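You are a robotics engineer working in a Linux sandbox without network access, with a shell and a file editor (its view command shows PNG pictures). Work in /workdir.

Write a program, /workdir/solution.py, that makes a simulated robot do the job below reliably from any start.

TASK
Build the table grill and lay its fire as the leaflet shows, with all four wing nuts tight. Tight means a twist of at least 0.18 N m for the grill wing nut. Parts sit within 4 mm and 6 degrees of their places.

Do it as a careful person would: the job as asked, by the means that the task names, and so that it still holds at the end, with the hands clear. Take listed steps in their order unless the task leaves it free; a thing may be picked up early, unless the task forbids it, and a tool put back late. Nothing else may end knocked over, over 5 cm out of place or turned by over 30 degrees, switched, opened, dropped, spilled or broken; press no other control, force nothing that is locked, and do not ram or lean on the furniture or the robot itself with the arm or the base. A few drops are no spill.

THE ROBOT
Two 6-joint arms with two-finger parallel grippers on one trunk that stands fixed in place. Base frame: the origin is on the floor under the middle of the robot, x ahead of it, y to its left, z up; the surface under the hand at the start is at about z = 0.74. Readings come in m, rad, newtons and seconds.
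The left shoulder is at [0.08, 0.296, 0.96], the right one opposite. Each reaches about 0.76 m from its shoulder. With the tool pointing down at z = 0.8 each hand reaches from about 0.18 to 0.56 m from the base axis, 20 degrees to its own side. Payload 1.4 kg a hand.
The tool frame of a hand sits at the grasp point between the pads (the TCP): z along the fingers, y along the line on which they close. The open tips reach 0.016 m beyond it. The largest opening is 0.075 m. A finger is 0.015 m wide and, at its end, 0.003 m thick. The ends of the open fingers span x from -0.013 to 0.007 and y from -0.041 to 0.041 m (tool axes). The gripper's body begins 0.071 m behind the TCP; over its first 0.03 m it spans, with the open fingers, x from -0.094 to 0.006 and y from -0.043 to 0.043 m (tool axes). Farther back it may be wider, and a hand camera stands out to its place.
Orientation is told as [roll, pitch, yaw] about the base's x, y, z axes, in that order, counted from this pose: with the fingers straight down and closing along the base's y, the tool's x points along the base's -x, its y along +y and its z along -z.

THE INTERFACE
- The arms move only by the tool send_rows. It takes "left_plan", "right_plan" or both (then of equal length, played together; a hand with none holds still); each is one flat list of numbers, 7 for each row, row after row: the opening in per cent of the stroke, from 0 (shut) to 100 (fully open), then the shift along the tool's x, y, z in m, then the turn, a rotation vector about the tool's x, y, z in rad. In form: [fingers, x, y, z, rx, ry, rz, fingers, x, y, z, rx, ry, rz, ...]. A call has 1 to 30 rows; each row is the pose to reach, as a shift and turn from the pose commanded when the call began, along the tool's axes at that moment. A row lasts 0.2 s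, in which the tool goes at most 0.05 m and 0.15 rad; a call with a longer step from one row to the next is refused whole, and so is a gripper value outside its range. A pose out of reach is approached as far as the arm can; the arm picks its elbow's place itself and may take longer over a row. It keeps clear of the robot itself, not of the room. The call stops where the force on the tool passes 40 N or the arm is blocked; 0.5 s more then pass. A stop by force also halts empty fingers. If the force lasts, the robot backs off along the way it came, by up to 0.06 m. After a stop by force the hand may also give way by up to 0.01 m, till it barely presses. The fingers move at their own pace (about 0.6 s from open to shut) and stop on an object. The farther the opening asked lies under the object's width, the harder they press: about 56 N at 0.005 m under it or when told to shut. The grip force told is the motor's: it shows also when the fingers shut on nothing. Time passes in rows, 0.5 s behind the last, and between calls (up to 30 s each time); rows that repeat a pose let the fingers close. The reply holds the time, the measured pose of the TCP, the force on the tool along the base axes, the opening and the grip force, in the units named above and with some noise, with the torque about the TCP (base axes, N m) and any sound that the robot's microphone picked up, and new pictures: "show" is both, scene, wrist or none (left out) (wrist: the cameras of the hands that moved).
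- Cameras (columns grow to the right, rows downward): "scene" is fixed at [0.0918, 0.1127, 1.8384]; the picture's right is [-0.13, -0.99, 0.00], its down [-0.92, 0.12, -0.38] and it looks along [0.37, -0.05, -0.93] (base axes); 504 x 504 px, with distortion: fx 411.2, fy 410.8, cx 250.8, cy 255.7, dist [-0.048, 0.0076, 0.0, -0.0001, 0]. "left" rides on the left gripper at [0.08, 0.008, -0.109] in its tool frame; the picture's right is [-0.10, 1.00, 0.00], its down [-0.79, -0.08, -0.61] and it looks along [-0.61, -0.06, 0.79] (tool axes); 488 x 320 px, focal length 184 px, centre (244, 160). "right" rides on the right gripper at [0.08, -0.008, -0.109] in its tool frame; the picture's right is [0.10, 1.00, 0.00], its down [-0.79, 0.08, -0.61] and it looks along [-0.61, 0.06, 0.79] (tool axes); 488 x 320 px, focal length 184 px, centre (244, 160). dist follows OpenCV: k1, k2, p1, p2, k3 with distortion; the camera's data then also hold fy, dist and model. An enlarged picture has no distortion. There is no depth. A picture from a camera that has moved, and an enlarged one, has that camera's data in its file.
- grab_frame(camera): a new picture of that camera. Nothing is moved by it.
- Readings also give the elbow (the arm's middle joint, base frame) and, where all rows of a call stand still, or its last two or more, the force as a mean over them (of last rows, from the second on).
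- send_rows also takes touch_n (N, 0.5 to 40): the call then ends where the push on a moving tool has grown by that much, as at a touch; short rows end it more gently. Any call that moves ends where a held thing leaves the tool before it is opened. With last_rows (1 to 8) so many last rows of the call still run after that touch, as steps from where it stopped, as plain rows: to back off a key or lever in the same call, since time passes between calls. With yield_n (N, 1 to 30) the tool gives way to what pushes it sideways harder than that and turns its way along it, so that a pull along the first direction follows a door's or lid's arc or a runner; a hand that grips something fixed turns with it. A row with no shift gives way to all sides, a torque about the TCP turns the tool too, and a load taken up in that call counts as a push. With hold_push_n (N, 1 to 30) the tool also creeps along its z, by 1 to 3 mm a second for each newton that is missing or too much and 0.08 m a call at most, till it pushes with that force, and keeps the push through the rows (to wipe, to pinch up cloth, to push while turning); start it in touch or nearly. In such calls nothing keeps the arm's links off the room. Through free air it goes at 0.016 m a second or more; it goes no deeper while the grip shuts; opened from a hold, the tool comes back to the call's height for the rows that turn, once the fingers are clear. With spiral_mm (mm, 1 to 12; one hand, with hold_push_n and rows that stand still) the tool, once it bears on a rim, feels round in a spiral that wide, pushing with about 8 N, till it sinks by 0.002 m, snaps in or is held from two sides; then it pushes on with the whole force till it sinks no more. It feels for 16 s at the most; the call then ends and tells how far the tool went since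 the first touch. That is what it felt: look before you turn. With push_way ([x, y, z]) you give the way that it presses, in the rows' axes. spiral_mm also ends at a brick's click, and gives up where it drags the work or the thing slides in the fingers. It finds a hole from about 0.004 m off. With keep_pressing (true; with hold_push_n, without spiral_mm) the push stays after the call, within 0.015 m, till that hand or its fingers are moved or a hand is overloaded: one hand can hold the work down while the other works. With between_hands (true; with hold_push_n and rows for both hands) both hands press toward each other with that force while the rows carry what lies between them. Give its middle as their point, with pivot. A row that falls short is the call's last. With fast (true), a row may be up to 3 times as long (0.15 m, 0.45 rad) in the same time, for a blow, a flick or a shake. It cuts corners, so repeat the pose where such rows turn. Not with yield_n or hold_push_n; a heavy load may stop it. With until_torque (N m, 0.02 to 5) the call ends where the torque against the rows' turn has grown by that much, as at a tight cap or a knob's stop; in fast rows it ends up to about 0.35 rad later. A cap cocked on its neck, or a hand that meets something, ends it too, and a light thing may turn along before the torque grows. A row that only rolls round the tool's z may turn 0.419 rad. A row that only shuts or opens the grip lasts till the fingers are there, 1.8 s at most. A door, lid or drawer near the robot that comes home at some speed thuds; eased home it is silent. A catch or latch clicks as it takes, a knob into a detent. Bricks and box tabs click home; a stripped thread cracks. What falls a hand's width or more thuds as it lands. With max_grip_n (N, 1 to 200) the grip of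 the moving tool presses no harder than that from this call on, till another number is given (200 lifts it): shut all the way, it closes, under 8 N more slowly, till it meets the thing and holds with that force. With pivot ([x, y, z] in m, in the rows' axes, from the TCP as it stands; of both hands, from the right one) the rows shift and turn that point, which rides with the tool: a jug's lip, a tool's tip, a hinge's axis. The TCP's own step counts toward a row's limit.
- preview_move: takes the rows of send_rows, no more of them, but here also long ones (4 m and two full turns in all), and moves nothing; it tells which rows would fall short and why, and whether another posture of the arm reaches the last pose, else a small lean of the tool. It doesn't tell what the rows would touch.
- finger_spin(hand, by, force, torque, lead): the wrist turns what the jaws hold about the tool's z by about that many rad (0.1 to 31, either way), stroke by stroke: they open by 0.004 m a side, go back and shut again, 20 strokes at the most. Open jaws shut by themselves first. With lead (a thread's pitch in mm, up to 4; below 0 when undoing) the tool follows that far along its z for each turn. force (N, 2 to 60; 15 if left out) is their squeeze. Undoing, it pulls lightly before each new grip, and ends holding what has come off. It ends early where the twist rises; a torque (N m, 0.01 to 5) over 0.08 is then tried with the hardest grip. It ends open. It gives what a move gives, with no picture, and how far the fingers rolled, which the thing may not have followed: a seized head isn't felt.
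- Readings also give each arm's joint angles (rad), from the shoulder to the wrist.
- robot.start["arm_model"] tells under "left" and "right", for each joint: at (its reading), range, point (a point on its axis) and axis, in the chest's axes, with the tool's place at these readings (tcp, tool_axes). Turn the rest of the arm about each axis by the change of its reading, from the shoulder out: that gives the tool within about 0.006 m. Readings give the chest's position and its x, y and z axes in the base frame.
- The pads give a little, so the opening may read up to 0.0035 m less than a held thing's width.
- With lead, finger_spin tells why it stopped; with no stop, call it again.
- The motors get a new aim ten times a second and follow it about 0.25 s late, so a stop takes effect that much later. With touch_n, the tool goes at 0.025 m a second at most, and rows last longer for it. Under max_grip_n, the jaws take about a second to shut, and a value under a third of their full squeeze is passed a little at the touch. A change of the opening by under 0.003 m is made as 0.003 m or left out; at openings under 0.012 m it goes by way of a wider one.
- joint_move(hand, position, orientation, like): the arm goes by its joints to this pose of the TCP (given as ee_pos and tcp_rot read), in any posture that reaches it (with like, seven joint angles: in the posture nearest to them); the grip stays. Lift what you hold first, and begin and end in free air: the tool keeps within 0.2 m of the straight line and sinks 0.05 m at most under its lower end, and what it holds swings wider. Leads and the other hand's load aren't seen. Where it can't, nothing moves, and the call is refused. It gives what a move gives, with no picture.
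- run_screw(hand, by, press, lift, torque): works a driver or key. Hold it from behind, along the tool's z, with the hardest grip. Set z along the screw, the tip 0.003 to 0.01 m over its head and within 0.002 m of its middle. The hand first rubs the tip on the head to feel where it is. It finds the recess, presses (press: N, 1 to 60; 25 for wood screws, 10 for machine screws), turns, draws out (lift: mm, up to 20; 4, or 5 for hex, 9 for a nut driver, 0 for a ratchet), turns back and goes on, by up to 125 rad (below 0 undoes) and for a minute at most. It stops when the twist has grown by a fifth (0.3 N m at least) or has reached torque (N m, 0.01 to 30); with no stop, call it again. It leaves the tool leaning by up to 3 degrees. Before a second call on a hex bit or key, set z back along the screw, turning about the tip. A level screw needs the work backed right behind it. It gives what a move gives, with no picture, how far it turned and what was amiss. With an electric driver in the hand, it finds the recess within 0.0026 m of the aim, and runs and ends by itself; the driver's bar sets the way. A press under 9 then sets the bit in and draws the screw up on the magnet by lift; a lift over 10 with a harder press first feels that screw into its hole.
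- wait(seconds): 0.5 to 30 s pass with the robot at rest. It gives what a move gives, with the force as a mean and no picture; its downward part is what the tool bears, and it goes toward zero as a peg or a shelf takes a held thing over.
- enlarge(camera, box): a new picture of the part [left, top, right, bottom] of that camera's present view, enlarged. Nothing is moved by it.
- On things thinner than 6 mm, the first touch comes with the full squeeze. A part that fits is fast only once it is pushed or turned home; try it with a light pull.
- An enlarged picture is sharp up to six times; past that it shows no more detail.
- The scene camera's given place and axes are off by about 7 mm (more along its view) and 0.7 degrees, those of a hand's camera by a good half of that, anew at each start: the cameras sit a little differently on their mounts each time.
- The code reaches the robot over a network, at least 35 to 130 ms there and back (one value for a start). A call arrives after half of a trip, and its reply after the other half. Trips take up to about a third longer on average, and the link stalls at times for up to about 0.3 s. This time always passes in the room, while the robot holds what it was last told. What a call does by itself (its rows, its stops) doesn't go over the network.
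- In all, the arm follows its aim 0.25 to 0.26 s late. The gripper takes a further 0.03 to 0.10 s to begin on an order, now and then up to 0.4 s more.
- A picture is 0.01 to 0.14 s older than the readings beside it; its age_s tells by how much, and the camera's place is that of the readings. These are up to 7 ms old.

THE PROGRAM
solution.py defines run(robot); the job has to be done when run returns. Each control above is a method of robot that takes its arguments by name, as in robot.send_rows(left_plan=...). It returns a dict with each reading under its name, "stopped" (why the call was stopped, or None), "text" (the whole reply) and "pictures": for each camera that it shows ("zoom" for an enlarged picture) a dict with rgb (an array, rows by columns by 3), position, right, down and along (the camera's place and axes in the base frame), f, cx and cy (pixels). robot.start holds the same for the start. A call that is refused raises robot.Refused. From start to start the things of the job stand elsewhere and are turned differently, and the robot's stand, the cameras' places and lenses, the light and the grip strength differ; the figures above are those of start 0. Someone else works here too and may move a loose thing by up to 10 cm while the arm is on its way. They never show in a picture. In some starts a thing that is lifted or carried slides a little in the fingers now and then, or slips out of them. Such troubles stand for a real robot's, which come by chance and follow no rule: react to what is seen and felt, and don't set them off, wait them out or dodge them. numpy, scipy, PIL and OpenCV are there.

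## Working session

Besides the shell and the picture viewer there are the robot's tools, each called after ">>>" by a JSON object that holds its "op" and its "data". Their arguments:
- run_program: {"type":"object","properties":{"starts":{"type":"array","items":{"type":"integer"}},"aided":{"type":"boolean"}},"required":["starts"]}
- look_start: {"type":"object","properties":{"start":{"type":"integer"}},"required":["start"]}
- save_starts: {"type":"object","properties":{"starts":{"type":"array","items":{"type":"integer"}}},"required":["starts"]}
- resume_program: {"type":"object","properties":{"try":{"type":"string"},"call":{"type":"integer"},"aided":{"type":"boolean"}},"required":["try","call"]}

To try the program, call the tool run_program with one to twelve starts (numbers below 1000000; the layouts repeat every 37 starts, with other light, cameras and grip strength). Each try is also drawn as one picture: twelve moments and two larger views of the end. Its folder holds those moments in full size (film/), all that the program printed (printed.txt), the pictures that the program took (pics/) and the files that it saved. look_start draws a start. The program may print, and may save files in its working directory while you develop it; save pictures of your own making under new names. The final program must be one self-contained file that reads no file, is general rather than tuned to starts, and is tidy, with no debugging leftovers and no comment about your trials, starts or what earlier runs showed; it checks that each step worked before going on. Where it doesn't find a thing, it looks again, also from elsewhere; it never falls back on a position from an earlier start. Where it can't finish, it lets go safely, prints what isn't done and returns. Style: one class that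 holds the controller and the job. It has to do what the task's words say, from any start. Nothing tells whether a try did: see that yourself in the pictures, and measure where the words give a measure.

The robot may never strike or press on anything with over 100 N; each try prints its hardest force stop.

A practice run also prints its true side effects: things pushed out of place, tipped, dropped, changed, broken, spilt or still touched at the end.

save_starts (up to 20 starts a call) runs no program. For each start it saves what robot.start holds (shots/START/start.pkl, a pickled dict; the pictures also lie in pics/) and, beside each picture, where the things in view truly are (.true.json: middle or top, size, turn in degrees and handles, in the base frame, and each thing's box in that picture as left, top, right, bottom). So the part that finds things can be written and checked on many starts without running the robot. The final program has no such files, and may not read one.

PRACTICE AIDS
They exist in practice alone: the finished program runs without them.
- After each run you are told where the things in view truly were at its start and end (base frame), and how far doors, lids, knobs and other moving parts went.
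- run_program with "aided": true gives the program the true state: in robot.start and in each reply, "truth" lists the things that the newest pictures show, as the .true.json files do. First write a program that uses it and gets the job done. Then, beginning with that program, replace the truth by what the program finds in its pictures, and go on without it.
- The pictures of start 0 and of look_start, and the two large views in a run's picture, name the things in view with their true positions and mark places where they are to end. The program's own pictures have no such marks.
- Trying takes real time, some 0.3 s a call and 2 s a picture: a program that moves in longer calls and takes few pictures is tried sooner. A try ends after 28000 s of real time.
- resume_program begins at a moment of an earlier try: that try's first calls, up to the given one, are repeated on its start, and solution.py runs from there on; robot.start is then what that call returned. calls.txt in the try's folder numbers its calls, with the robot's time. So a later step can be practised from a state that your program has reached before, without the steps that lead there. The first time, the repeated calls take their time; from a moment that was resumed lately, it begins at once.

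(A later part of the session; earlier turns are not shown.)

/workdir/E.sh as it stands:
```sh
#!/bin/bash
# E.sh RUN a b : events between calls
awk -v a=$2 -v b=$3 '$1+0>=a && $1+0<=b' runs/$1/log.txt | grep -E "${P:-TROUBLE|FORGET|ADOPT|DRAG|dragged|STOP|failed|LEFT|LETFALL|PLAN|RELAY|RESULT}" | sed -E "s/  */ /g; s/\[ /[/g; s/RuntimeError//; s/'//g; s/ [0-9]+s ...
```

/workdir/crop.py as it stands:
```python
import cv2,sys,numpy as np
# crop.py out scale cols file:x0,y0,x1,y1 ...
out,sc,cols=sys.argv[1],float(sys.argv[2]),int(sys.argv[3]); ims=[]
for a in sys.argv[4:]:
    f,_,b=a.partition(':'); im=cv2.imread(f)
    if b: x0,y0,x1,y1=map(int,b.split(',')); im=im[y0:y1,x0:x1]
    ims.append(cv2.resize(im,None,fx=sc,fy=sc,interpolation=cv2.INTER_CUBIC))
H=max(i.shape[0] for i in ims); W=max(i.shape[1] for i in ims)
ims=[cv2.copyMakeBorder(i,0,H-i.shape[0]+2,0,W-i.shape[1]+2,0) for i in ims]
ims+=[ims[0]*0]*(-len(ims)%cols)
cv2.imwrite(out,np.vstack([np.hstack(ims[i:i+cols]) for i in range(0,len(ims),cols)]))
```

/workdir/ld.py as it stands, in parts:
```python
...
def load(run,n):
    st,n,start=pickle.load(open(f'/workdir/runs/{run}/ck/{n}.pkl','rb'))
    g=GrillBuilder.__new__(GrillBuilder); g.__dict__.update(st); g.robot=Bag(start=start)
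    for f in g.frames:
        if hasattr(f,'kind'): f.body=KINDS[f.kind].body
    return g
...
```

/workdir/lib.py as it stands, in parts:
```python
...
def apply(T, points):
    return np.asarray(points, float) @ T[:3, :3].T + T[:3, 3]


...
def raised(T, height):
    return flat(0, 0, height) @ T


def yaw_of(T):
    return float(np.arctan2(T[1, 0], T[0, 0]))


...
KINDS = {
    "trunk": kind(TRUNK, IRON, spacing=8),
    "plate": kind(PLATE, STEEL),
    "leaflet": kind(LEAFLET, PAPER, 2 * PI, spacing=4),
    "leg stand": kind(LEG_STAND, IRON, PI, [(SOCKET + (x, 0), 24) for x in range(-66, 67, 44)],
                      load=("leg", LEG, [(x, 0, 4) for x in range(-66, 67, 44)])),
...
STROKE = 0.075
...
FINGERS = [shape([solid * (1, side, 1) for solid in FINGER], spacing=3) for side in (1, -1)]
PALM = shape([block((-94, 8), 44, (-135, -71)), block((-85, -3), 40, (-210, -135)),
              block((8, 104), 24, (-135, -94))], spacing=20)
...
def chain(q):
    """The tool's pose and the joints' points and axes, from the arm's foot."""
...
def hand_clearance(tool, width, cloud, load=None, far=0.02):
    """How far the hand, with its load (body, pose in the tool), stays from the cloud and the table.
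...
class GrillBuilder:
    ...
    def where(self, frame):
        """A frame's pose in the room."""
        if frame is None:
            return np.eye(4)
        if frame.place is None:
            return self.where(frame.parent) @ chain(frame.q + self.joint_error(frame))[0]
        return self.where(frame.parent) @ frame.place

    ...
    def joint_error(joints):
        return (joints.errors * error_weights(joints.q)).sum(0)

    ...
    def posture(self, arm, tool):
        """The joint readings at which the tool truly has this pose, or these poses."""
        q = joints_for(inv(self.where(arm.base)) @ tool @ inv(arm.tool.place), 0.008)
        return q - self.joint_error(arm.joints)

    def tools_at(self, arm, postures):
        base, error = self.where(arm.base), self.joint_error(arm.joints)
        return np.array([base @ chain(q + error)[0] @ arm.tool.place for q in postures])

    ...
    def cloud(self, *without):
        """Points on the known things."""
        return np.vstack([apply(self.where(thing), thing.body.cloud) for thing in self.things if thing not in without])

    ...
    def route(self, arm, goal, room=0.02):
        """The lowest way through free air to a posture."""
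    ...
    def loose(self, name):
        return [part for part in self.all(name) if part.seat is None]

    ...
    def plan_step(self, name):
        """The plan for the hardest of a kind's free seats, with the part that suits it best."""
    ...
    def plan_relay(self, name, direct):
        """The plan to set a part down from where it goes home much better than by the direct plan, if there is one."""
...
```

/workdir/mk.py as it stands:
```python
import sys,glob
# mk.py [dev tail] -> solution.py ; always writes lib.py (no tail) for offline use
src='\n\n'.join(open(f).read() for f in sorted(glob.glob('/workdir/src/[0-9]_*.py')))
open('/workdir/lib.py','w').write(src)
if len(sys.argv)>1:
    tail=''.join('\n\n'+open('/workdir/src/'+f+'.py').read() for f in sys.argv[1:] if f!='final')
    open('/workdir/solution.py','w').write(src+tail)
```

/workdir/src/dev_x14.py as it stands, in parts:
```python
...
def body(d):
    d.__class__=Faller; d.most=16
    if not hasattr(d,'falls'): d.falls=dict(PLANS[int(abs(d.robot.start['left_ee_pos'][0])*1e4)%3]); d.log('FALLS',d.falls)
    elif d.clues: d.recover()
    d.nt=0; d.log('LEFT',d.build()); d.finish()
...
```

```bash
cd /workdir && cat runs/059_start*/log.txt | grep "see nut" | awk '{s=$6; b=int(s*20)/20; h[b]++} END{for(k in h) print k,h[k]}' | sort -n | tr '\n' ';'; ls runs/059_start5/ | head -20; ls shots | tr '\n' ' '
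```

```text
0 16;0.3 1;0.35 3;0.4 5;0.45 18;0.5 26;0.55 26;0.6 28;0.65 28;0.7 106;0.75 331;0.8 300;0.85 81;0.9 8;calls.log
calls.txt
ck
film
film.png
log.txt
o
pics
printed.txt
solution.py
0 1 10 11 12 13 14 15 16 17 18 19 2 20 21 22 23 24 3 4 5 6 7 8 9 
```

```bash
cd /workdir && python3 crop.py /tmp/a.png 1 2 runs/059_start5/film/11_1650s.png runs/059_start5/film/00_0s.png; ls runs/*/prev.pkl; grep -l prev.pkl *.py
```

```text
runs/026_start1/prev.pkl
runs/027_start1/prev.pkl
runs/057_start0/prev.pkl
t22.py
t23.py
t46.py
```

View /tmp/a.png

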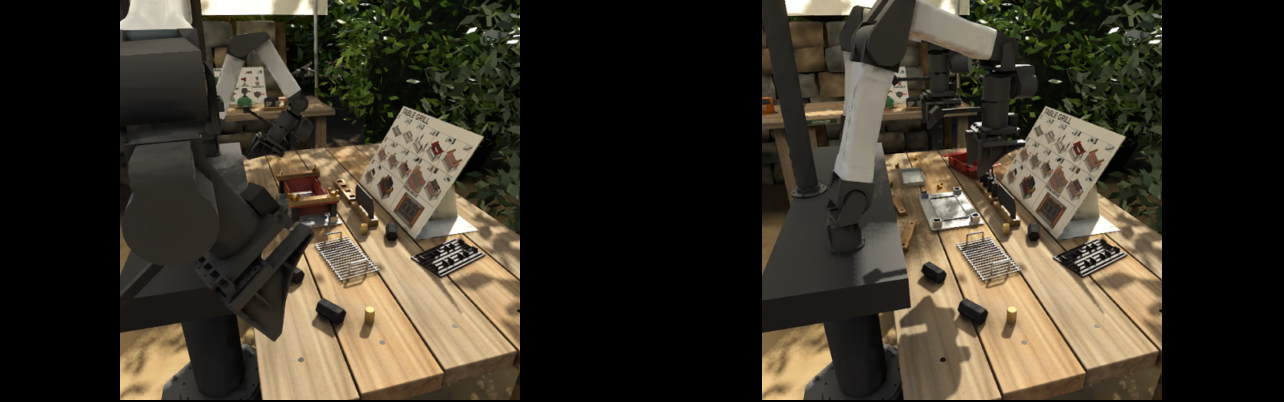

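```bash
cd /workdir && cat t46.py; cat > t61.py <<'E'
from ld import *
g=load('059_start5',1618); nut=g.loose('nut')[0]; g.tried=[]
print(nut.place[:3,3]*1000,np.degrees(yaw_of(nut.place)))
p=g.plan_step('nut'); r=g.plan_relay('nut',p); print(p and p.cost, r.cost)
T=nut.place@r.take; print(np.round(T,3)*1000, r.opening)
tr=apply(np.eye(4),KINDS['trunk'].body.cloud)
for h in (0,.015,.03,.045,.0485,.06,.08,.1):
    U=raised(T,h); P=np.vstack([*(np.vstack(FINGERS[i].solids)+(0,s*STROKE/2,0) for i,s in enumerate((1,-1))),*PALM.solids]); W=apply(U,P)
    print(h,'%.1f'%(hand_clearance(U,r.opening,g.cloud(nut))*1000), W[W[:,0].argmin()]*1000, g.posture(r.arm,U)*100)
g.arms[0].opening=r.opening
path=g.route(r.arm,g.posture(r.arm,raised(T,.0485))); 
for U in g.tools_at(r.arm,path)[::-1][:24:2]: print(U[:3,3]*1000,'%.1f'%(hand_clearance(U,r.opening,g.cloud(nut))*1000))
E
timeout 300 python3 t61.py
```

```text
from lib import *
import pickle,re
np.set_printoptions(precision=0,suppress=True,linewidth=200)
o=pickle.load(open('runs/057_start0/prev.pkl','rb')); D=[]
for side,foot,path,op,txt in o:
    m=re.search(r"\(row (\d+): the arm would meet the robot's body; short by ([\d.]+) m",txt)
    if m and int(m[1])>14:
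        T=pose((float(m[2]),0,0))@foot@chain(path[int(m[1])-1])[0]; D.append((side,foot,T,joints_for(inv(foot)@T),op,float(m[2])))
if __name__=='__main__':
  import collections; print(len(D),sorted(collections.Counter(d[5] for d in D).items()))
  tr=shape([block((60,166),430,(z,z+12)) for z in range(800,872,12)],spacing=8).cloud
  for op in (0,100):
    for w in (0,.075):
        r=np.array([hand_clearance(raised(d[2],.1),w,tr+(0,0,.1),far=.06) for d in D if d[4]==op])*1000
        print(op,w,np.percentile(r,[0,5,25,50,75,90,95,99,100]))
[165.1 261.1 740. ] 50.67926404547135
None 12.960496487578103
[[-787. -128. -604.  182.]
 [-102.  992.  -78.  274.]
 [ 609.    0. -793.  764.]
 [   0.    0.    0. 1000.]] 0.024
0 2.9 [154.1 294.2 901.9] [ -6.1  73.1  64.1 -72.9 -10.3  13.4]
0.015 1.0 [154.1 294.2 916.9] [ -6.1  67.6  64.8 -68.  -10.3  13.4]
0.03 1.4 [154.1 294.2 931.9] [ -6.1  62.2  65.  -62.9 -10.3  13.4]
0.045 1.9 [154.1 294.2 946.9] [ -6.1  57.   64.9 -57.6 -10.3  13.4]
0.0485 1.3 [154.1 294.2 950.4] [ -6.1  55.8  64.9 -56.4 -10.3  13.4]
0.06 1.6 [154.1 294.2 961.9] [ -6.1  52.   64.5 -52.2 -10.3  13.4]
0.08 1.7 [154.1 294.2 981.9] [ -6.1  45.7  63.3 -44.7 -10.3  13.4]
0.1 1.2 [ 154.1  294.2 1001.9] [ -6.1  39.8  61.5 -37.  -10.3  13.4]
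[182.2 273.7 812.5] 1.3
[182.2 273.7 823.4] 2.0
[182.3 273.7 836.8] 1.2
[182.3 273.7 849.9] 0.9
[182.2 273.7 862.5] 0.9
[182.2 273.7 872.5] 1.3
[182.2 273.7 882.5] 2.1
[205.9 267.9 877.9] 18.7
[238.1 256.5 873.2] 20.0
[269.7 241.2 870.6] 20.0
[300.  222.  870.1] 20.0
[328.6 199.  871.7] 20.0
```

```bash
cd /workdir && grep -E "^(162[0-7]|1639) " runs/059_start5/calls.log | cut -c1-260; cat > t61.py <<'E'
from ld import *
for n in (1618,1622,1626,1639):
    g=load('059_start5',n); a=g.arms[0]; print(n,g.where(a.tool)[:3,3]*1000,(a.foot@chain(a.joints.q)[0])[:3,3]*1000,a.joints.q*100,a.bias*100,g.joint_error(a.joints)*100)
import re,collections
o=pickle.load(open('runs/057_start0/prev.pkl','rb'))
print([t[-1][:400] for t in o if 'body' in t[-1]][:2])
E
timeout 300 python3 t61.py
```

```text
1620 1517.0 joint_move {'hand': 'left'} None [-1.2, 0.5, -3.2] [-0.01, -0.12, 0.03] 0.0238 0.1 []
1621 1517.8 send_rows {'left_plan': 1} None [0.7, 0.3, -0.5] [0.02, 0.0, -0.02] 0.0338 0.1 ["left joints allow a turn about the tool's z of: [0.524, -0.175]"]
1622 1519.2 send_rows {'left_plan': 4} None [0.9, 0.7, -3.3] [0.0, -0.07, 0.0] 0.0338 0.1 ["left joints allow a turn about the tool's z of: [2.269, -1.92]"]
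1623 1543.0 send_rows {'left_plan': 4} None [-0.1, -0.1, 1.2] [0.13, 0.09, -0.01] 0.0238 0.0 ["left hand out of reach, approached as far as the arm can: row 4 (row 4: the arm would meet the robot's body; short by 0.014 m and 0.0 rad)", "left joints allow a tur
1624 1543.8 joint_move {'hand': 'left'} None [-0.3, -0.3, -0.3] [-0.01, 0.0, -0.02] 0.0238 0.0 []
1625 1544.9 send_rows {'left_plan': 1} None [-0.1, -0.2, 0.5] [-0.05, -0.04, 0.01] 0.0338 0.0 ["left joints allow a turn about the tool's z of: [0.349, 0.0]"]
1626 1546.3 send_rows {'left_plan': 4} None [-1.0, 0.2, -2.6] [-0.01, -0.09, -0.03] 0.0338 0.0 ["left joints allow a turn about the tool's z of: [0.698, -0.349]"]
1627 1570.2 send_rows {'left_plan': 3} None [0.1, -0.6, 1.7] [0.01, 0.08, 0.03] 0.0238 0.0 ["left hand out of reach, approached as far as the arm can: row 2 (row 2: the arm would meet the robot's body; short by 0.021 m and 0.017 rad)", "left joints allow a tur
1639 1649.9 send_rows {'left_plan': 4} None [0.2, 0.2, 0.8] [0.08, 0.05, 0.0] 0.0238 0.1 ["left hand out of reach, approached as far as the arm can: row 2 (row 2: the arm would meet the robot's body; short by 0.026 m and 0.017 rad)", "left joints allow a turn 
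1618 [381.8 138.  872.6] [383.9 132.2 872.4] [-46.8  58.4  -7.2 -51.3  -0.3   7. ] [-0.  -0.5 -0.1  0.1 -0.   0.1] [ 0.8  2.3 -1.4  1.3 -0.7  0.7]
1622 [186.6 273.3 886. ] [185.8 269.4 885.3] [ -6.4  33.   58.1 -28.3  -9.9  13.8] [-0.  -0.4  0.1  0.1 -0.   0.1] [ 0.6  2.2 -1.5  0.6 -0.6  0.8]
1626 [185.8 273.5 853. ] [184.8 269.6 852.7] [ -6.1  43.7  61.4 -40.1 -10.3  13.4] [-0.  -0.3  0.2  0.1 -0.   0.1] [ 0.6  2.2 -1.6  0.6 -0.6  0.8]
1639 [183.7 273.8 859.2] [182.7 269.9 858.8] [ -6.   41.9  61.4 -37.8 -10.3  13.3] [-0.  -0.1  0.2  0.  -0.   0.1] [ 0.6  2.2 -1.6  0.6 -0.6  0.8]
["left hand would fall short: row 21, 22, 23, 24, 25 (row 21: the arm would meet the robot's body; short by 0.016 m and 0.0 rad; no clear posture reaches the last pose from here)", "left hand would fall short: row 19, 20, 21, 22, 23, 24, 25 (row 19: the arm would meet the robot's body; short by 0.016 m and 0.0 rad; no clear posture reaches the last pose from here)"]
```

```bash
cd /workdir && awk '$1+0>=535 && $1+0<=600' runs/059_start17/log.txt | grep -v "see leg" | sed -E "s/  */ /g; s/\[ /[/g; s/([0-9]{2,})\.[0-9]?/\1/g" | cut -c1-120 | head -42; awk '$1+0>=555 && $1+0<=572' runs/059_start17/calls.log | cut -c1-110
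```

```text
535 498s see nut 33 0.00 0 [0. 0. 0. 0. 0. 0.] m0.0
535 498s ADOPT bowl [683 533 741] up 1.00 
535 498s see bowl 34 0.77 656 [0. 0. 1.2 -2.9 -1.4 0.1] m0.5
535 498s dragged [(array([-72 , -33]), '2')]
535 498s == CHECKPOINT piece bowl real 566 cpu 56
541 502s see bowl 34 0.75 877 [0.4 0.7 -0. 1.7 0.5 3.5] m0.7
541 502s see bowl 34 0.75 877 [0. -0. -0. 0.4 0.1 0.2] m0.3
541 502s PLAN bowl 34 left cost 8.7 seat [0. 0.] pad [-65 48 28 ] tilt 22 yaws 53 83 23 23 lean 0.18 from [682 533]
545 507s see bowl 34 0.82 617 [1. 0.8 0.1 -1. -0.5 0.4] m0.6
548 509s see bowl 34 0.79 649 [1.7 2.3 0. -0.9 0. 3.1] m1.5
551 511s see bowl 34 0.78 669 [0.5 1.1 0.3 0.2 0.4 0.3] m1.1
557 514s see bowl 34 0.75 655 [0.2 -0.3 -0.1 2.4 -0.7 4.3] m0.6
557 514s held [-0.4 -3.6 1. 12 -1.2 9.9] w9.6
563 520s see bowl 34 0.71 653 [-1. -0.1 -1. -2.3 23 0.6] m0.3
563 520s see plate 10 0.68 923 [1.5 -0.7 0.1 -1.3 -1. 2.2] m0.6
568 523s see bowl 34 0.72 653 [-0.3 -0.1 0.1 -1.9 2.8 -1.7] m1.8
568 523s see plate 10 0.70 967 [-0.6 0. -1.1 0.5 1.2 -1.8] m1.3
569 525s see nudge [15 -18 26] -> [16 -15 26] [-1.7 0.7 5.6 -3.5 17 2.1]
571 527s see nudge [17 -16 26] -> [17 -13 24] [-1.9 -4.6 22 -20 15 4.2]
572 528s see nudge [17 -13 24] -> [17 -12 25] [-2.3 15 -28 27 6.1 6.4]
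576 528s see bowl 34 0.76 629 [-0. 0. 0. -0.1 0.1 -0.1] m0.0
576 528s see plate 10 0.71 1017 [1. 0.5 -0.6 2.5 -1.3 -0. ] m0.8
577 530s see nudge [17 -18 18] -> [19 -16 25] [-38 26 -29 32 95 58]
579 533s see nudge [18 -15 25] -> [19 -14 26] [-4.2 19 -33 29 17 2.1]
580 534s see nudge [19 -14 26] -> [19 -14 28] [-3.5 13 -24 24 9.7 3.2]
585 538s see bowl 34 0.74 631 [0. -0.2 0.5 -8. -1.4 0.7] m1.1
585 538s see plate 10 0.62 1145 [0.5 -0.7 -2.5 1.8 1.7 1.6] m2.1
585 538s lower [0. 0. 8.] -> [23 -16 62 -43 -123 -13] F17 
590 541s see bowl 34 0.73 633 [-0.1 -0. -0. 0.6 0.3 -0.7] m0.6
590 541s see plate 10 0.65 1138 [1.5 1.9 0.6 3.8 -0.8 -0.1] m3.0
591 543s see nudge [24 -19 25] -> [24 -17 26] [-6.4 -26 53 -40 20 2.2]
593 545s see nudge [24 -17 25] -> [23 -16 24] [6.3 15 -34 28 -18 -0.4]
594 546s see nudge [23 -16 24] -> [24 -16 23] [-2.1 -21 48 -43 9.9 0.5]
598 546s see bowl 34 0.74 635 [-0.1 -0. -0. 0. 0.3 -0.8] m0.5
598 546s see plate 10 0.66 1123 [1.1 1. -0.2 3.7 -1.6 -0.6] m0.9
599 549s see nudge [24 -17 23] -> [23 -17 23] [5.9 14 -34 31 -19 1.6]
558 519.1 send_rows {'left_plan': 17} None [-4.8, 1.7, -1.1] [-0.28, 0.02, 0.06] 0.0096 60.1 ["left joints all
559 520.0 joint_move {'hand': 'left'} None [-8.7, 3.6, -0.4] [-0.42, -0.18, 0.05] 0.0096 59.7 []
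564 522.7 send_rows {'left_plan': 5} None [-1.0, 0.2, 5.5] [-0.52, -0.38, -0.11] 0.0096 60.4 ["left joints all
569 524.9 send_rows {'left_plan': 3} None [-11.5, 5.1, 4.2] [-0.59, -0.58, -0.07] 0.0096 60.3 ["left joints al
570 525.8 joint_move {'hand': 'left'} None [-3.1, 0.2, 6.5] [-0.59, -0.5, -0.05] 0.0096 60.0 []
571 527.0 send_rows {'left_plan': 3} None [0.5, -2.7, 6.1] [-0.52, -0.42, -0.06] 0.0096 59.9 ["left joints all
572 528.3 send_rows {'left_plan': 3} None [-4.6, 2.6, 6.1] [-0.6, -0.58, -0.1] 0.0096 60.0 ["left joints allow
```

```bash
cd /workdir && P='PLAN|lower|held|failed|RESULT|STOP|TROUBLE' N=24 W=130 ./E.sh 059_start13 270 430; echo; P='PLAN|lower|held|failed|RESULT|STOP|TROUBLE' N=10 W=130 ./E.sh 059_start4 1325 1390;  P='PLAN|lower|held|failed|RESULT|STOP|TROUBLE' N=10 W=130 ./E.sh 059_start12 1285 1345; P='PLAN|lower|held|failed|RESULT|STOP|TROUBLE' N=10 W=130 ./E.sh 059_start17 2040 2100;  P='PLAN|lower|held|failed|RESULT|STOP|TROUBLE|forced' N=14 W=150 ./E.sh 059_start17 2255 2310
```

```text
289 lower [-0.3 0.7 7.3] -> [1.8 0.5 8.6 1.3 -3.5 -0.3] F2 
294 lower [-0. -0. -2.] -> [2. 0.2 0.6 -0.3 -5.2 -1.2] F2 
299 RESULT [0.1 1.4 -0.4 3.8 0.6 -2.8] 
299 PLAN leg 22 left cost 1.9 seat [-100 -55] pad [0. 0. 44] tilt 22 L 0.00 from [589 153]
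317 held [-1.3 -0. -0.2 -0. 56 -3.3] w15.1
334 lower [0. 0. 7.6] -> [-0.5 -0.2 18 16 1.2 -11] F20 
343 lower [-0.5 -0.1 8.8] -> [-1.9 -0.3 14 3.3 7.3 0.9] F14 
346 lower [-0. -0. -2.] -> [-1.1 -0.2 8.2 -1.4 59 5.6] F21 
349 lower [-0. -0. -7.] -> [-4.4 -1.2 2.3 -37 145 0.5] F14 
349 set_in failed (the leg does not go home)
374 lower [0. 0. 7.6] -> [8.8 2. 18 22 -37 -2.4] F18 
392 lower [-5.4 -1.8 9.8] -> [-2.2 -0.8 13 8.2 -11 0.7] F10 
395 lower [-0. -0. -2.] -> [0.7 0.1 5.3 2.9 33 3.8] F12 
398 lower [-0. -0. -7.] -> [2.9 0.7 -0.3 5.4 -9.6 4.4] F14 
403 RESULT [0.2 2.4 -0.4 4.9 -0.4 10] 
409 PLAN bowl 12 left cost 0.0 seat [0. 0.] pad [0. -48 28] tilt 0 L 0.00 from [576 438]

1327 held [-1.1 0.1 -0.7 0.3 6.1 2.2] w49.6
1352 lower [0. 0. 1.] -> [0.9 0. 4.7 1.3 -3.6 -1.1] F2 
1357 lower [-0. -0. -2.] -> [0.3 -1.3 1.7 48 -0.1 2. ] F4 
1362 lower [-0. -0. -7.] -> [0.6 -3.4 2.7 -48 -5.8 -15] F2 
1362 set_in failed (the log does not go home)
1385 lower [0. 0. 1.] -> [-0.2 -1.3 2.4 -4.2 0.1 -0.5] F2 
1390 lower [-0. -0. -2.] -> [-0.7 -1.6 1.8 -6.5 3.4 0.1] F2 
1292 held [5.1 -0.7 -0.8 18 -6.3 7. ] w49.6
1308 lower [0. 0. 1.] -> [-0.1 -0.3 2.4 3.7 -1.3 -0.7] F1 
1313 lower [-0. -0. -2.] -> [2.8 1.2 2.6 7.4 -13 -1.5] F-0 
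1318 lower [-0. -0. -7.] -> [3. 2. 1.8 10 -12 -2.3] F6 
1318 set_in failed (the log does not go home)
1335 lower [0. 0. 1.] -> [0.6 0.4 3.3 4.7 -3. -0.1] F2 
1340 lower [-0. -0. -2.] -> [1. 0.8 2.1 7.9 -4.2 0.2] F5 
1345 lower [-0. -0. -7.] -> [1. 1.1 2. 11 -6.9 -4.6] F6 
2040 lower [-0. -0. -2.] -> [-0. -1.7 1.5 -8.2 -2.8 2.4] F3 
2045 RESULT [-0.8 -1.3 0.6 2.2 1.8 14] 
2045 PLAN lighter 31 left cost 0.0 seat [-26 0.] pad [0. 0. 24] tilt 0 L 0.00 from [351 71]
2055 held [-0.2 0. -0.2 1.5 0.7 0.2] w16.8
2069 lower [0. 0. 2.] -> [0.7 -0. 5.1 -1.2 -7.3 -0.7] F3 
2074 lower [-0. -0. -2.] -> [3.6 -1.8 2.5 -8.4 -16 -1.3] F1 
2074 set_in failed (the lighter does not go home)
2098 lower [0. 0. 2.] -> [0.9 -0.3 3. -1. -4.4 -5.8] F2 
2255 forced [3. 0. 1.6] z 827 off [0.9 1.5 -10] F [7.0, -1.7, -6.4] w 6.2 40.7
2256 forced [1.7 0. 2. ] z 827 off [0.6 1.4 -10] F [8.0, -1.4, -8.0] w 6.0 40.7
2257 forced [1.7 0. 2.4] z 827 off [0.4 1.3 -10] F [-2.3, -0.1, -8.4] w 6.0 40.2
2258 forced [3. 0. 2.8] z 828 off [0.7 1.4 -10] F [-5.5, 0.0, -8.6] w 6.0 39.9
2259 forced [1.9 0. 3.2] z 828 off [0.3 0.9 -10] F [-6.8, 1.7, -7.9] w 6.0 40.3
2260 forced [1.5 0. 3.6] z 828 off [0.6 0.9 -9.7] F [6.2, -0.3, -8.0] w 6.0 40.1
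2261 forced [2.9 0. 4. ] z 828 off [1. 1.3 -9.9] F [-3.6, -0.4, -7.3] w 6.0 40.4
2262 forced [2.2 0. 4.4] z 829 off [1.1 0.3 -8.7] F [3.6, -0.2, -8.9] w 6.7 19.8
2263 forced [1.4 0. 4.8] z 830 off [0.9 0.5 -8.5] F [2.1, -1.2, -9.5] w 6.7 18.2
2264 forced [2.8 0. 5.2] z 830 off [1.2 0.5 -7.9] F [3.1, -1.2, -8.3] w 6.7 18.2
2265 forced [2.4 0. 5.6] z 831 off [1.2 -0.1 -7.4] F [1.7, -1.1, -8.9] w 6.7 17.9
2266 forced [1.3 0. 6. ] z 832 off [0.8 -0.7 -6.6] F [2.6, -0.2, -10] w 6.7 17.5
2267 forced [2.6 0. 6.4] z 832 off [1.3 -0.6 -6.1] F [1.6, -1.2, -9.4] w 6.7 17.0
2268 forced [2.6 0. 6.8] z 833 off [1.3 -0.9 -5.4] F [0.8, -0.8, -9.2] w 6.7 17.4
```

```bash
cd /workdir && P='PLAN|lower|held|failed|RESULT|STOP|TROUBLE|see shield' N=24 W=130 ./E.sh 059_start17 2235 2330;  awk '$1+0>=2274 && $1+0<=2296' runs/059_start17/calls.log | sed -E 's/the force on the tool passed/F/' | cut -c1-135; ls runs/059_start17/o | awk -F. '$1>=2240 && $1<=2310' | tr '\n' ' '
```

```text
2237 RESULT [0.8 0.1 -0.2 3.1 10 10] 
2237 PLAN shield 17 left cost 10 seat [0. 52] pad [0. 0. 75] tilt -22 L 0.27 from [634 100]
2242 see shield stand 16 0.69 301 [1.5 0.6 2.7 29 5.2 -2.5] m3.1
2242 see shield 17 0.75 129 [-0.2 -0. -0. 2.2 -1.6 0.7] m0.3
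2245 see shield stand 16 0.71 327 [1.4 2.4 -0.5 4.5 2.1 -5. ] m2.2
2245 see shield 17 0.73 163 [0.1 0.3 -0.2 0.1 1.3 -2.8] m0.8
2248 see shield stand 16 0.73 304 [0.4 0.5 -0.2 2.6 0.8 -2.7] m1.0
2248 see shield 17 0.74 184 [-0. 0.1 -0.1 0.7 0.5 -1.4] m0.4
2286 see shield 17 0.56 93 [3.5 -0. -3.8 -6.5 113 -2.4] m1.0
2286 held [0.7 -0.7 -0.3 -23 -5.1 10] w3.6
2287 STOP stopped in row 5 (left hand): the force on the tool passed its limit at 40 N (the readings are from after the stop); the
2287 set_in failed (the left arm was stopped on its way: stopped in row 5 (left hand): the force on the tool passed its limit at 4
2290 STOP stopped in row 4 (left hand): the force on the tool passed its limit at 40 N (the readings are from after the stop); the
2290 set_in failed (the left arm was stopped on its way: stopped in row 4 (left hand): the force on the tool passed its limit at 4
2296 see shield 17 0.63 122 [-0.1 -0.1 -4.4 0.5 -15 1.8] m0.5
2297 see shield 17 0.79 156 [-0.4 0.2 0.1 3.3 1.2 1. ] m0.1
2300 see shield 17 0.72 119 [1.9 -0.1 0.5 0.1 -75 -1. ] m0.5
2301 see shield 17 0.73 145 [0.3 0.2 -0. 0.5 -2.6 0.7] m0.5
2307 see shield 17 0.76 120 [-1. 0.1 -0.4 0. -2.9 0. ] m0.2
2308 see shield 17 0.73 148 [-0.1 0.1 -0.2 0.9 0.2 0.4] m0.3
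2315 see shield 17 0.73 126 [-0.6 0.1 -0.2 -0. 57 0.6] m0.3
2316 see shield 17 0.79 120 [-0.3 -0. -0.4 0.5 1.8 -0.3] m0.5
2316 lower [0. 0. 11] -> [0.7 1.3 17 6.7 5.3 6.1] F-1 
2319 see shield 17 0.66 107 [0.8 -0. -1.6 -0.3 -17 -0.6] m0.2
2274 2393.2 send_rows {'left_plan': 3} None [-9.6, 0.5, -10.6] [0.11, 0.54, -0.76] 0.0043 59.9 ["left joints allow a turn about the too
2275 2394.5 send_rows {'left_plan': 3} None [12.5, -2.7, -6.2] [0.36, 0.75, -0.72] 0.0043 60.1 ["left joints allow a turn about the too
2276 2395.7 send_rows {'left_plan': 3} None [6.2, -1.9, -10.6] [0.3, 0.71, -0.74] 0.0043 59.9 ["left joints allow a turn about the tool
2277 2397.0 send_rows {'left_plan': 3} None [9.5, -1.8, -11.4] [0.39, 0.63, -0.79] 0.0043 60.2 ["left joints allow a turn about the too
2278 2398.2 send_rows {'left_plan': 3} None [8.9, -4.0, -12.9] [0.4, 0.76, -0.75] 0.0043 60.0 ["left joints allow a turn about the tool
2279 2399.5 send_rows {'left_plan': 3} None [1.2, -1.3, -14.8] [0.43, 0.79, -0.74] 0.0043 59.6 ["left joints allow a turn about the too
2280 2400.7 send_rows {'left_plan': 3} None [8.7, -1.2, -13.2] [0.62, 0.7, -0.63] 0.0043 60.0 ["left joints allow a turn about the tool
2281 2401.9 send_rows {'left_plan': 3} None [-6.8, -0.6, -17.4] [0.53, 0.63, -0.55] 0.0041 60.3 ["left joints allow a turn about the to
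2282 2403.2 send_rows {'left_plan': 3} None [-1.3, -1.7, -18.6] [0.54, 0.81, -0.67] 0.0041 59.8 ["left joints allow a turn about the to
2283 2404.7 send_rows {'left_plan': 4} None [5.7, -4.6, -21.7] [0.6, 0.72, -0.71] 0.0041 59.1 ["left joints allow a turn about the tool
2284 2406.6 send_rows {'left_plan': 6} None [3.2, -1.3, -6.7] [-0.03, 0.47, -0.55] 0.0036 60.6 ["left joints allow a turn about the too
2287 2408.9 send_rows {'left_plan': 11} stopped in row 5 (left hand): F its limit at 40 N (the readings are from after the stop); the c
2288 2409.8 joint_move {'hand': 'left'} None [-6.5, 1.1, -3.1] [-0.1, 0.48, -0.42] 0.0034 59.8 ['stops so far: 2, the hardest at 58 N']
2289 2411.2 send_rows {'left_plan': 4} None [-10.5, -1.6, -15.0] [-0.17, 0.36, -0.49] 0.0029 59.4 ["left joints allow a turn about the 
2290 2412.8 send_rows {'left_plan': 11} stopped in row 4 (left hand): F its limit at 40 N (the readings are from after the stop); the c
2291 2413.7 joint_move {'hand': 'left'} None [-10.8, 0.8, -6.1] [-0.15, 0.11, -0.11] 0.0024 59.8 ['stops so far: 3, the hardest at 58 N
2292 2415.2 send_rows {'left_plan': 4} None [4.0, -1.0, -4.0] [0.08, -0.11, 0.12] 0.0024 60.6 ["left joints allow a turn about the tool
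2293 2418.2 send_rows {'left_plan': 10} None [0.2, -1.4, 3.0] [0.03, 0.2, 0.05] 0.0024 59.9 ["left joints allow a turn about the tool's
2294 2419.1 joint_move {'hand': 'left'} None [-3.3, -0.2, -0.3] [0.08, 0.04, 0.06] 0.0024 59.7 ['stops so far: 3, the hardest at 58 N']
2242.jpg 2245.jpg 2248.jpg 2286.jpg 2296.jpg 2297.jpg 2300.jpg 2301.jpg 2307.jpg 2308.jpg 
```

```bash
cd /workdir && P='forced' N=14 W=130 ./E.sh 059_start17 2272 2290; python3 crop.py /tmp/a.png 1 3 runs/059_start17/o/2248.jpg runs/059_start17/o/2286.jpg runs/059_start17/o/2296.jpg; for r in runs/05[689]_*; do grep -h "PLAN shield" $r/log.txt | sed -E "s/  */ /g; s/\[ /[/g; s/([0-9]{2,})\.[0-9]?/\1/g; s/^.*cost/${r#runs/}/"; done
```

```text
2272 forced [0. 0. 1.] z 839 off [-0.3 -0.7 -9.5] F [-4.2, 0.4, -7.2] w 4.6 59.7
2273 forced [0.5 0. 2.5] z 840 off [0.1 -0.7 -8.6] F [-0.5, -2.0, -7.9] w 4.3 60.0
2274 forced [0. 0. 4.] z 840 off [-0. -0.9 -8.4] F [-9.6, 0.5, -10] w 4.3 59.9
2275 forced [1.5 0. 5.5] z 840 off [0.5 -0.5 -7.7] F [12.5, -2.7, -6.2] w 4.3 60.1
2276 forced [0. 0. 7.] z 842 off [-0. -0.9 -6.3] F [6.2, -1.9, -10] w 4.3 59.9
2277 forced [2.5 0. 8.5] z 843 off [0.9 -0.6 -5.4] F [9.5, -1.8, -11] w 4.3 60.2
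2278 forced [0. 0. 10] z 843 off [-0.1 -1.1 -4.9] F [8.9, -4.0, -12] w 4.3 60.0
2279 forced [3.5 0. 11] z 844 off [1. -0.8 -3.9] F [1.2, -1.3, -14] w 4.3 59.6
2280 forced [0. 0. 13] z 845 off [0.1 -1.5 -3.6] F [8.7, -1.2, -13] w 4.3 60.0
2281 forced [4.5 0. 14] z 845 off [0.9 -0.9 -2.9] F [-6.8, -0.6, -17] w 4.1 60.3
2282 forced [0. 0. 16] z 846 off [-0.7 -1.8 -2.4] F [-1.3, -1.7, -18] w 4.1 59.8
2283 forced [5.5 0. 17] z 848 off [1.1 -1. -0.4] F [5.7, -4.6, -21] w 4.1 59.1
056_start14 0.3 seat [0. 52] pad [0. 0. 62] tilt -7 yaws 90 -85 23 23 lean 0.00 from [534 93 ]
056_start18 1.0 seat [0. 52] pad [0. 0. 62] tilt -15 yaws 90 92 23 23 lean 0.00 from [541 41]
056_start3 3.2 seat [-0. -52] pad [20 0. 62] tilt 22 yaws 90 88 23 23 lean 0.00 from [530 -52]
056_start7 4.9 seat [0. 52] pad [0. 0. 62] tilt -37 yaws -90 -70 23 23 lean 0.00 from [581 -110]
059_start11 1.3 seat [0. 52] pad [0. 0. 62] tilt -15 yaws -89 -86 23 23 lean 0.00 from [545 -99]
059_start12 2.3 seat [-0. -52] pad [0. 0. 62] tilt 23 yaws 90 87 23 23 lean 0.00 from [524 -53]
059_start13 5.3 seat [0. 52] pad [-20 0. 62] tilt -37 yaws 90 107 23 23 lean 0.00 from [586 47]
059_start15 6.6 seat [0. 52] pad [-40 0. 62] tilt -37 yaws 91 96 23 23 lean 0.00 from [583 -55]
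059_start17 10 seat [0. 52] pad [0. 0. 75] tilt -22 yaws 90 84 23 23 lean 0.27 from [634 100]
059_start4 1.3 seat [-0. -52] pad [0. 0. 62] tilt -15 yaws 89 90 23 23 lean 0.00 from [537 36]
059_start9 0.7 seat [-0. -52] pad [0. 0. 62] tilt -8 yaws 90 82 23 23 lean 0.00 from [530 47]
```

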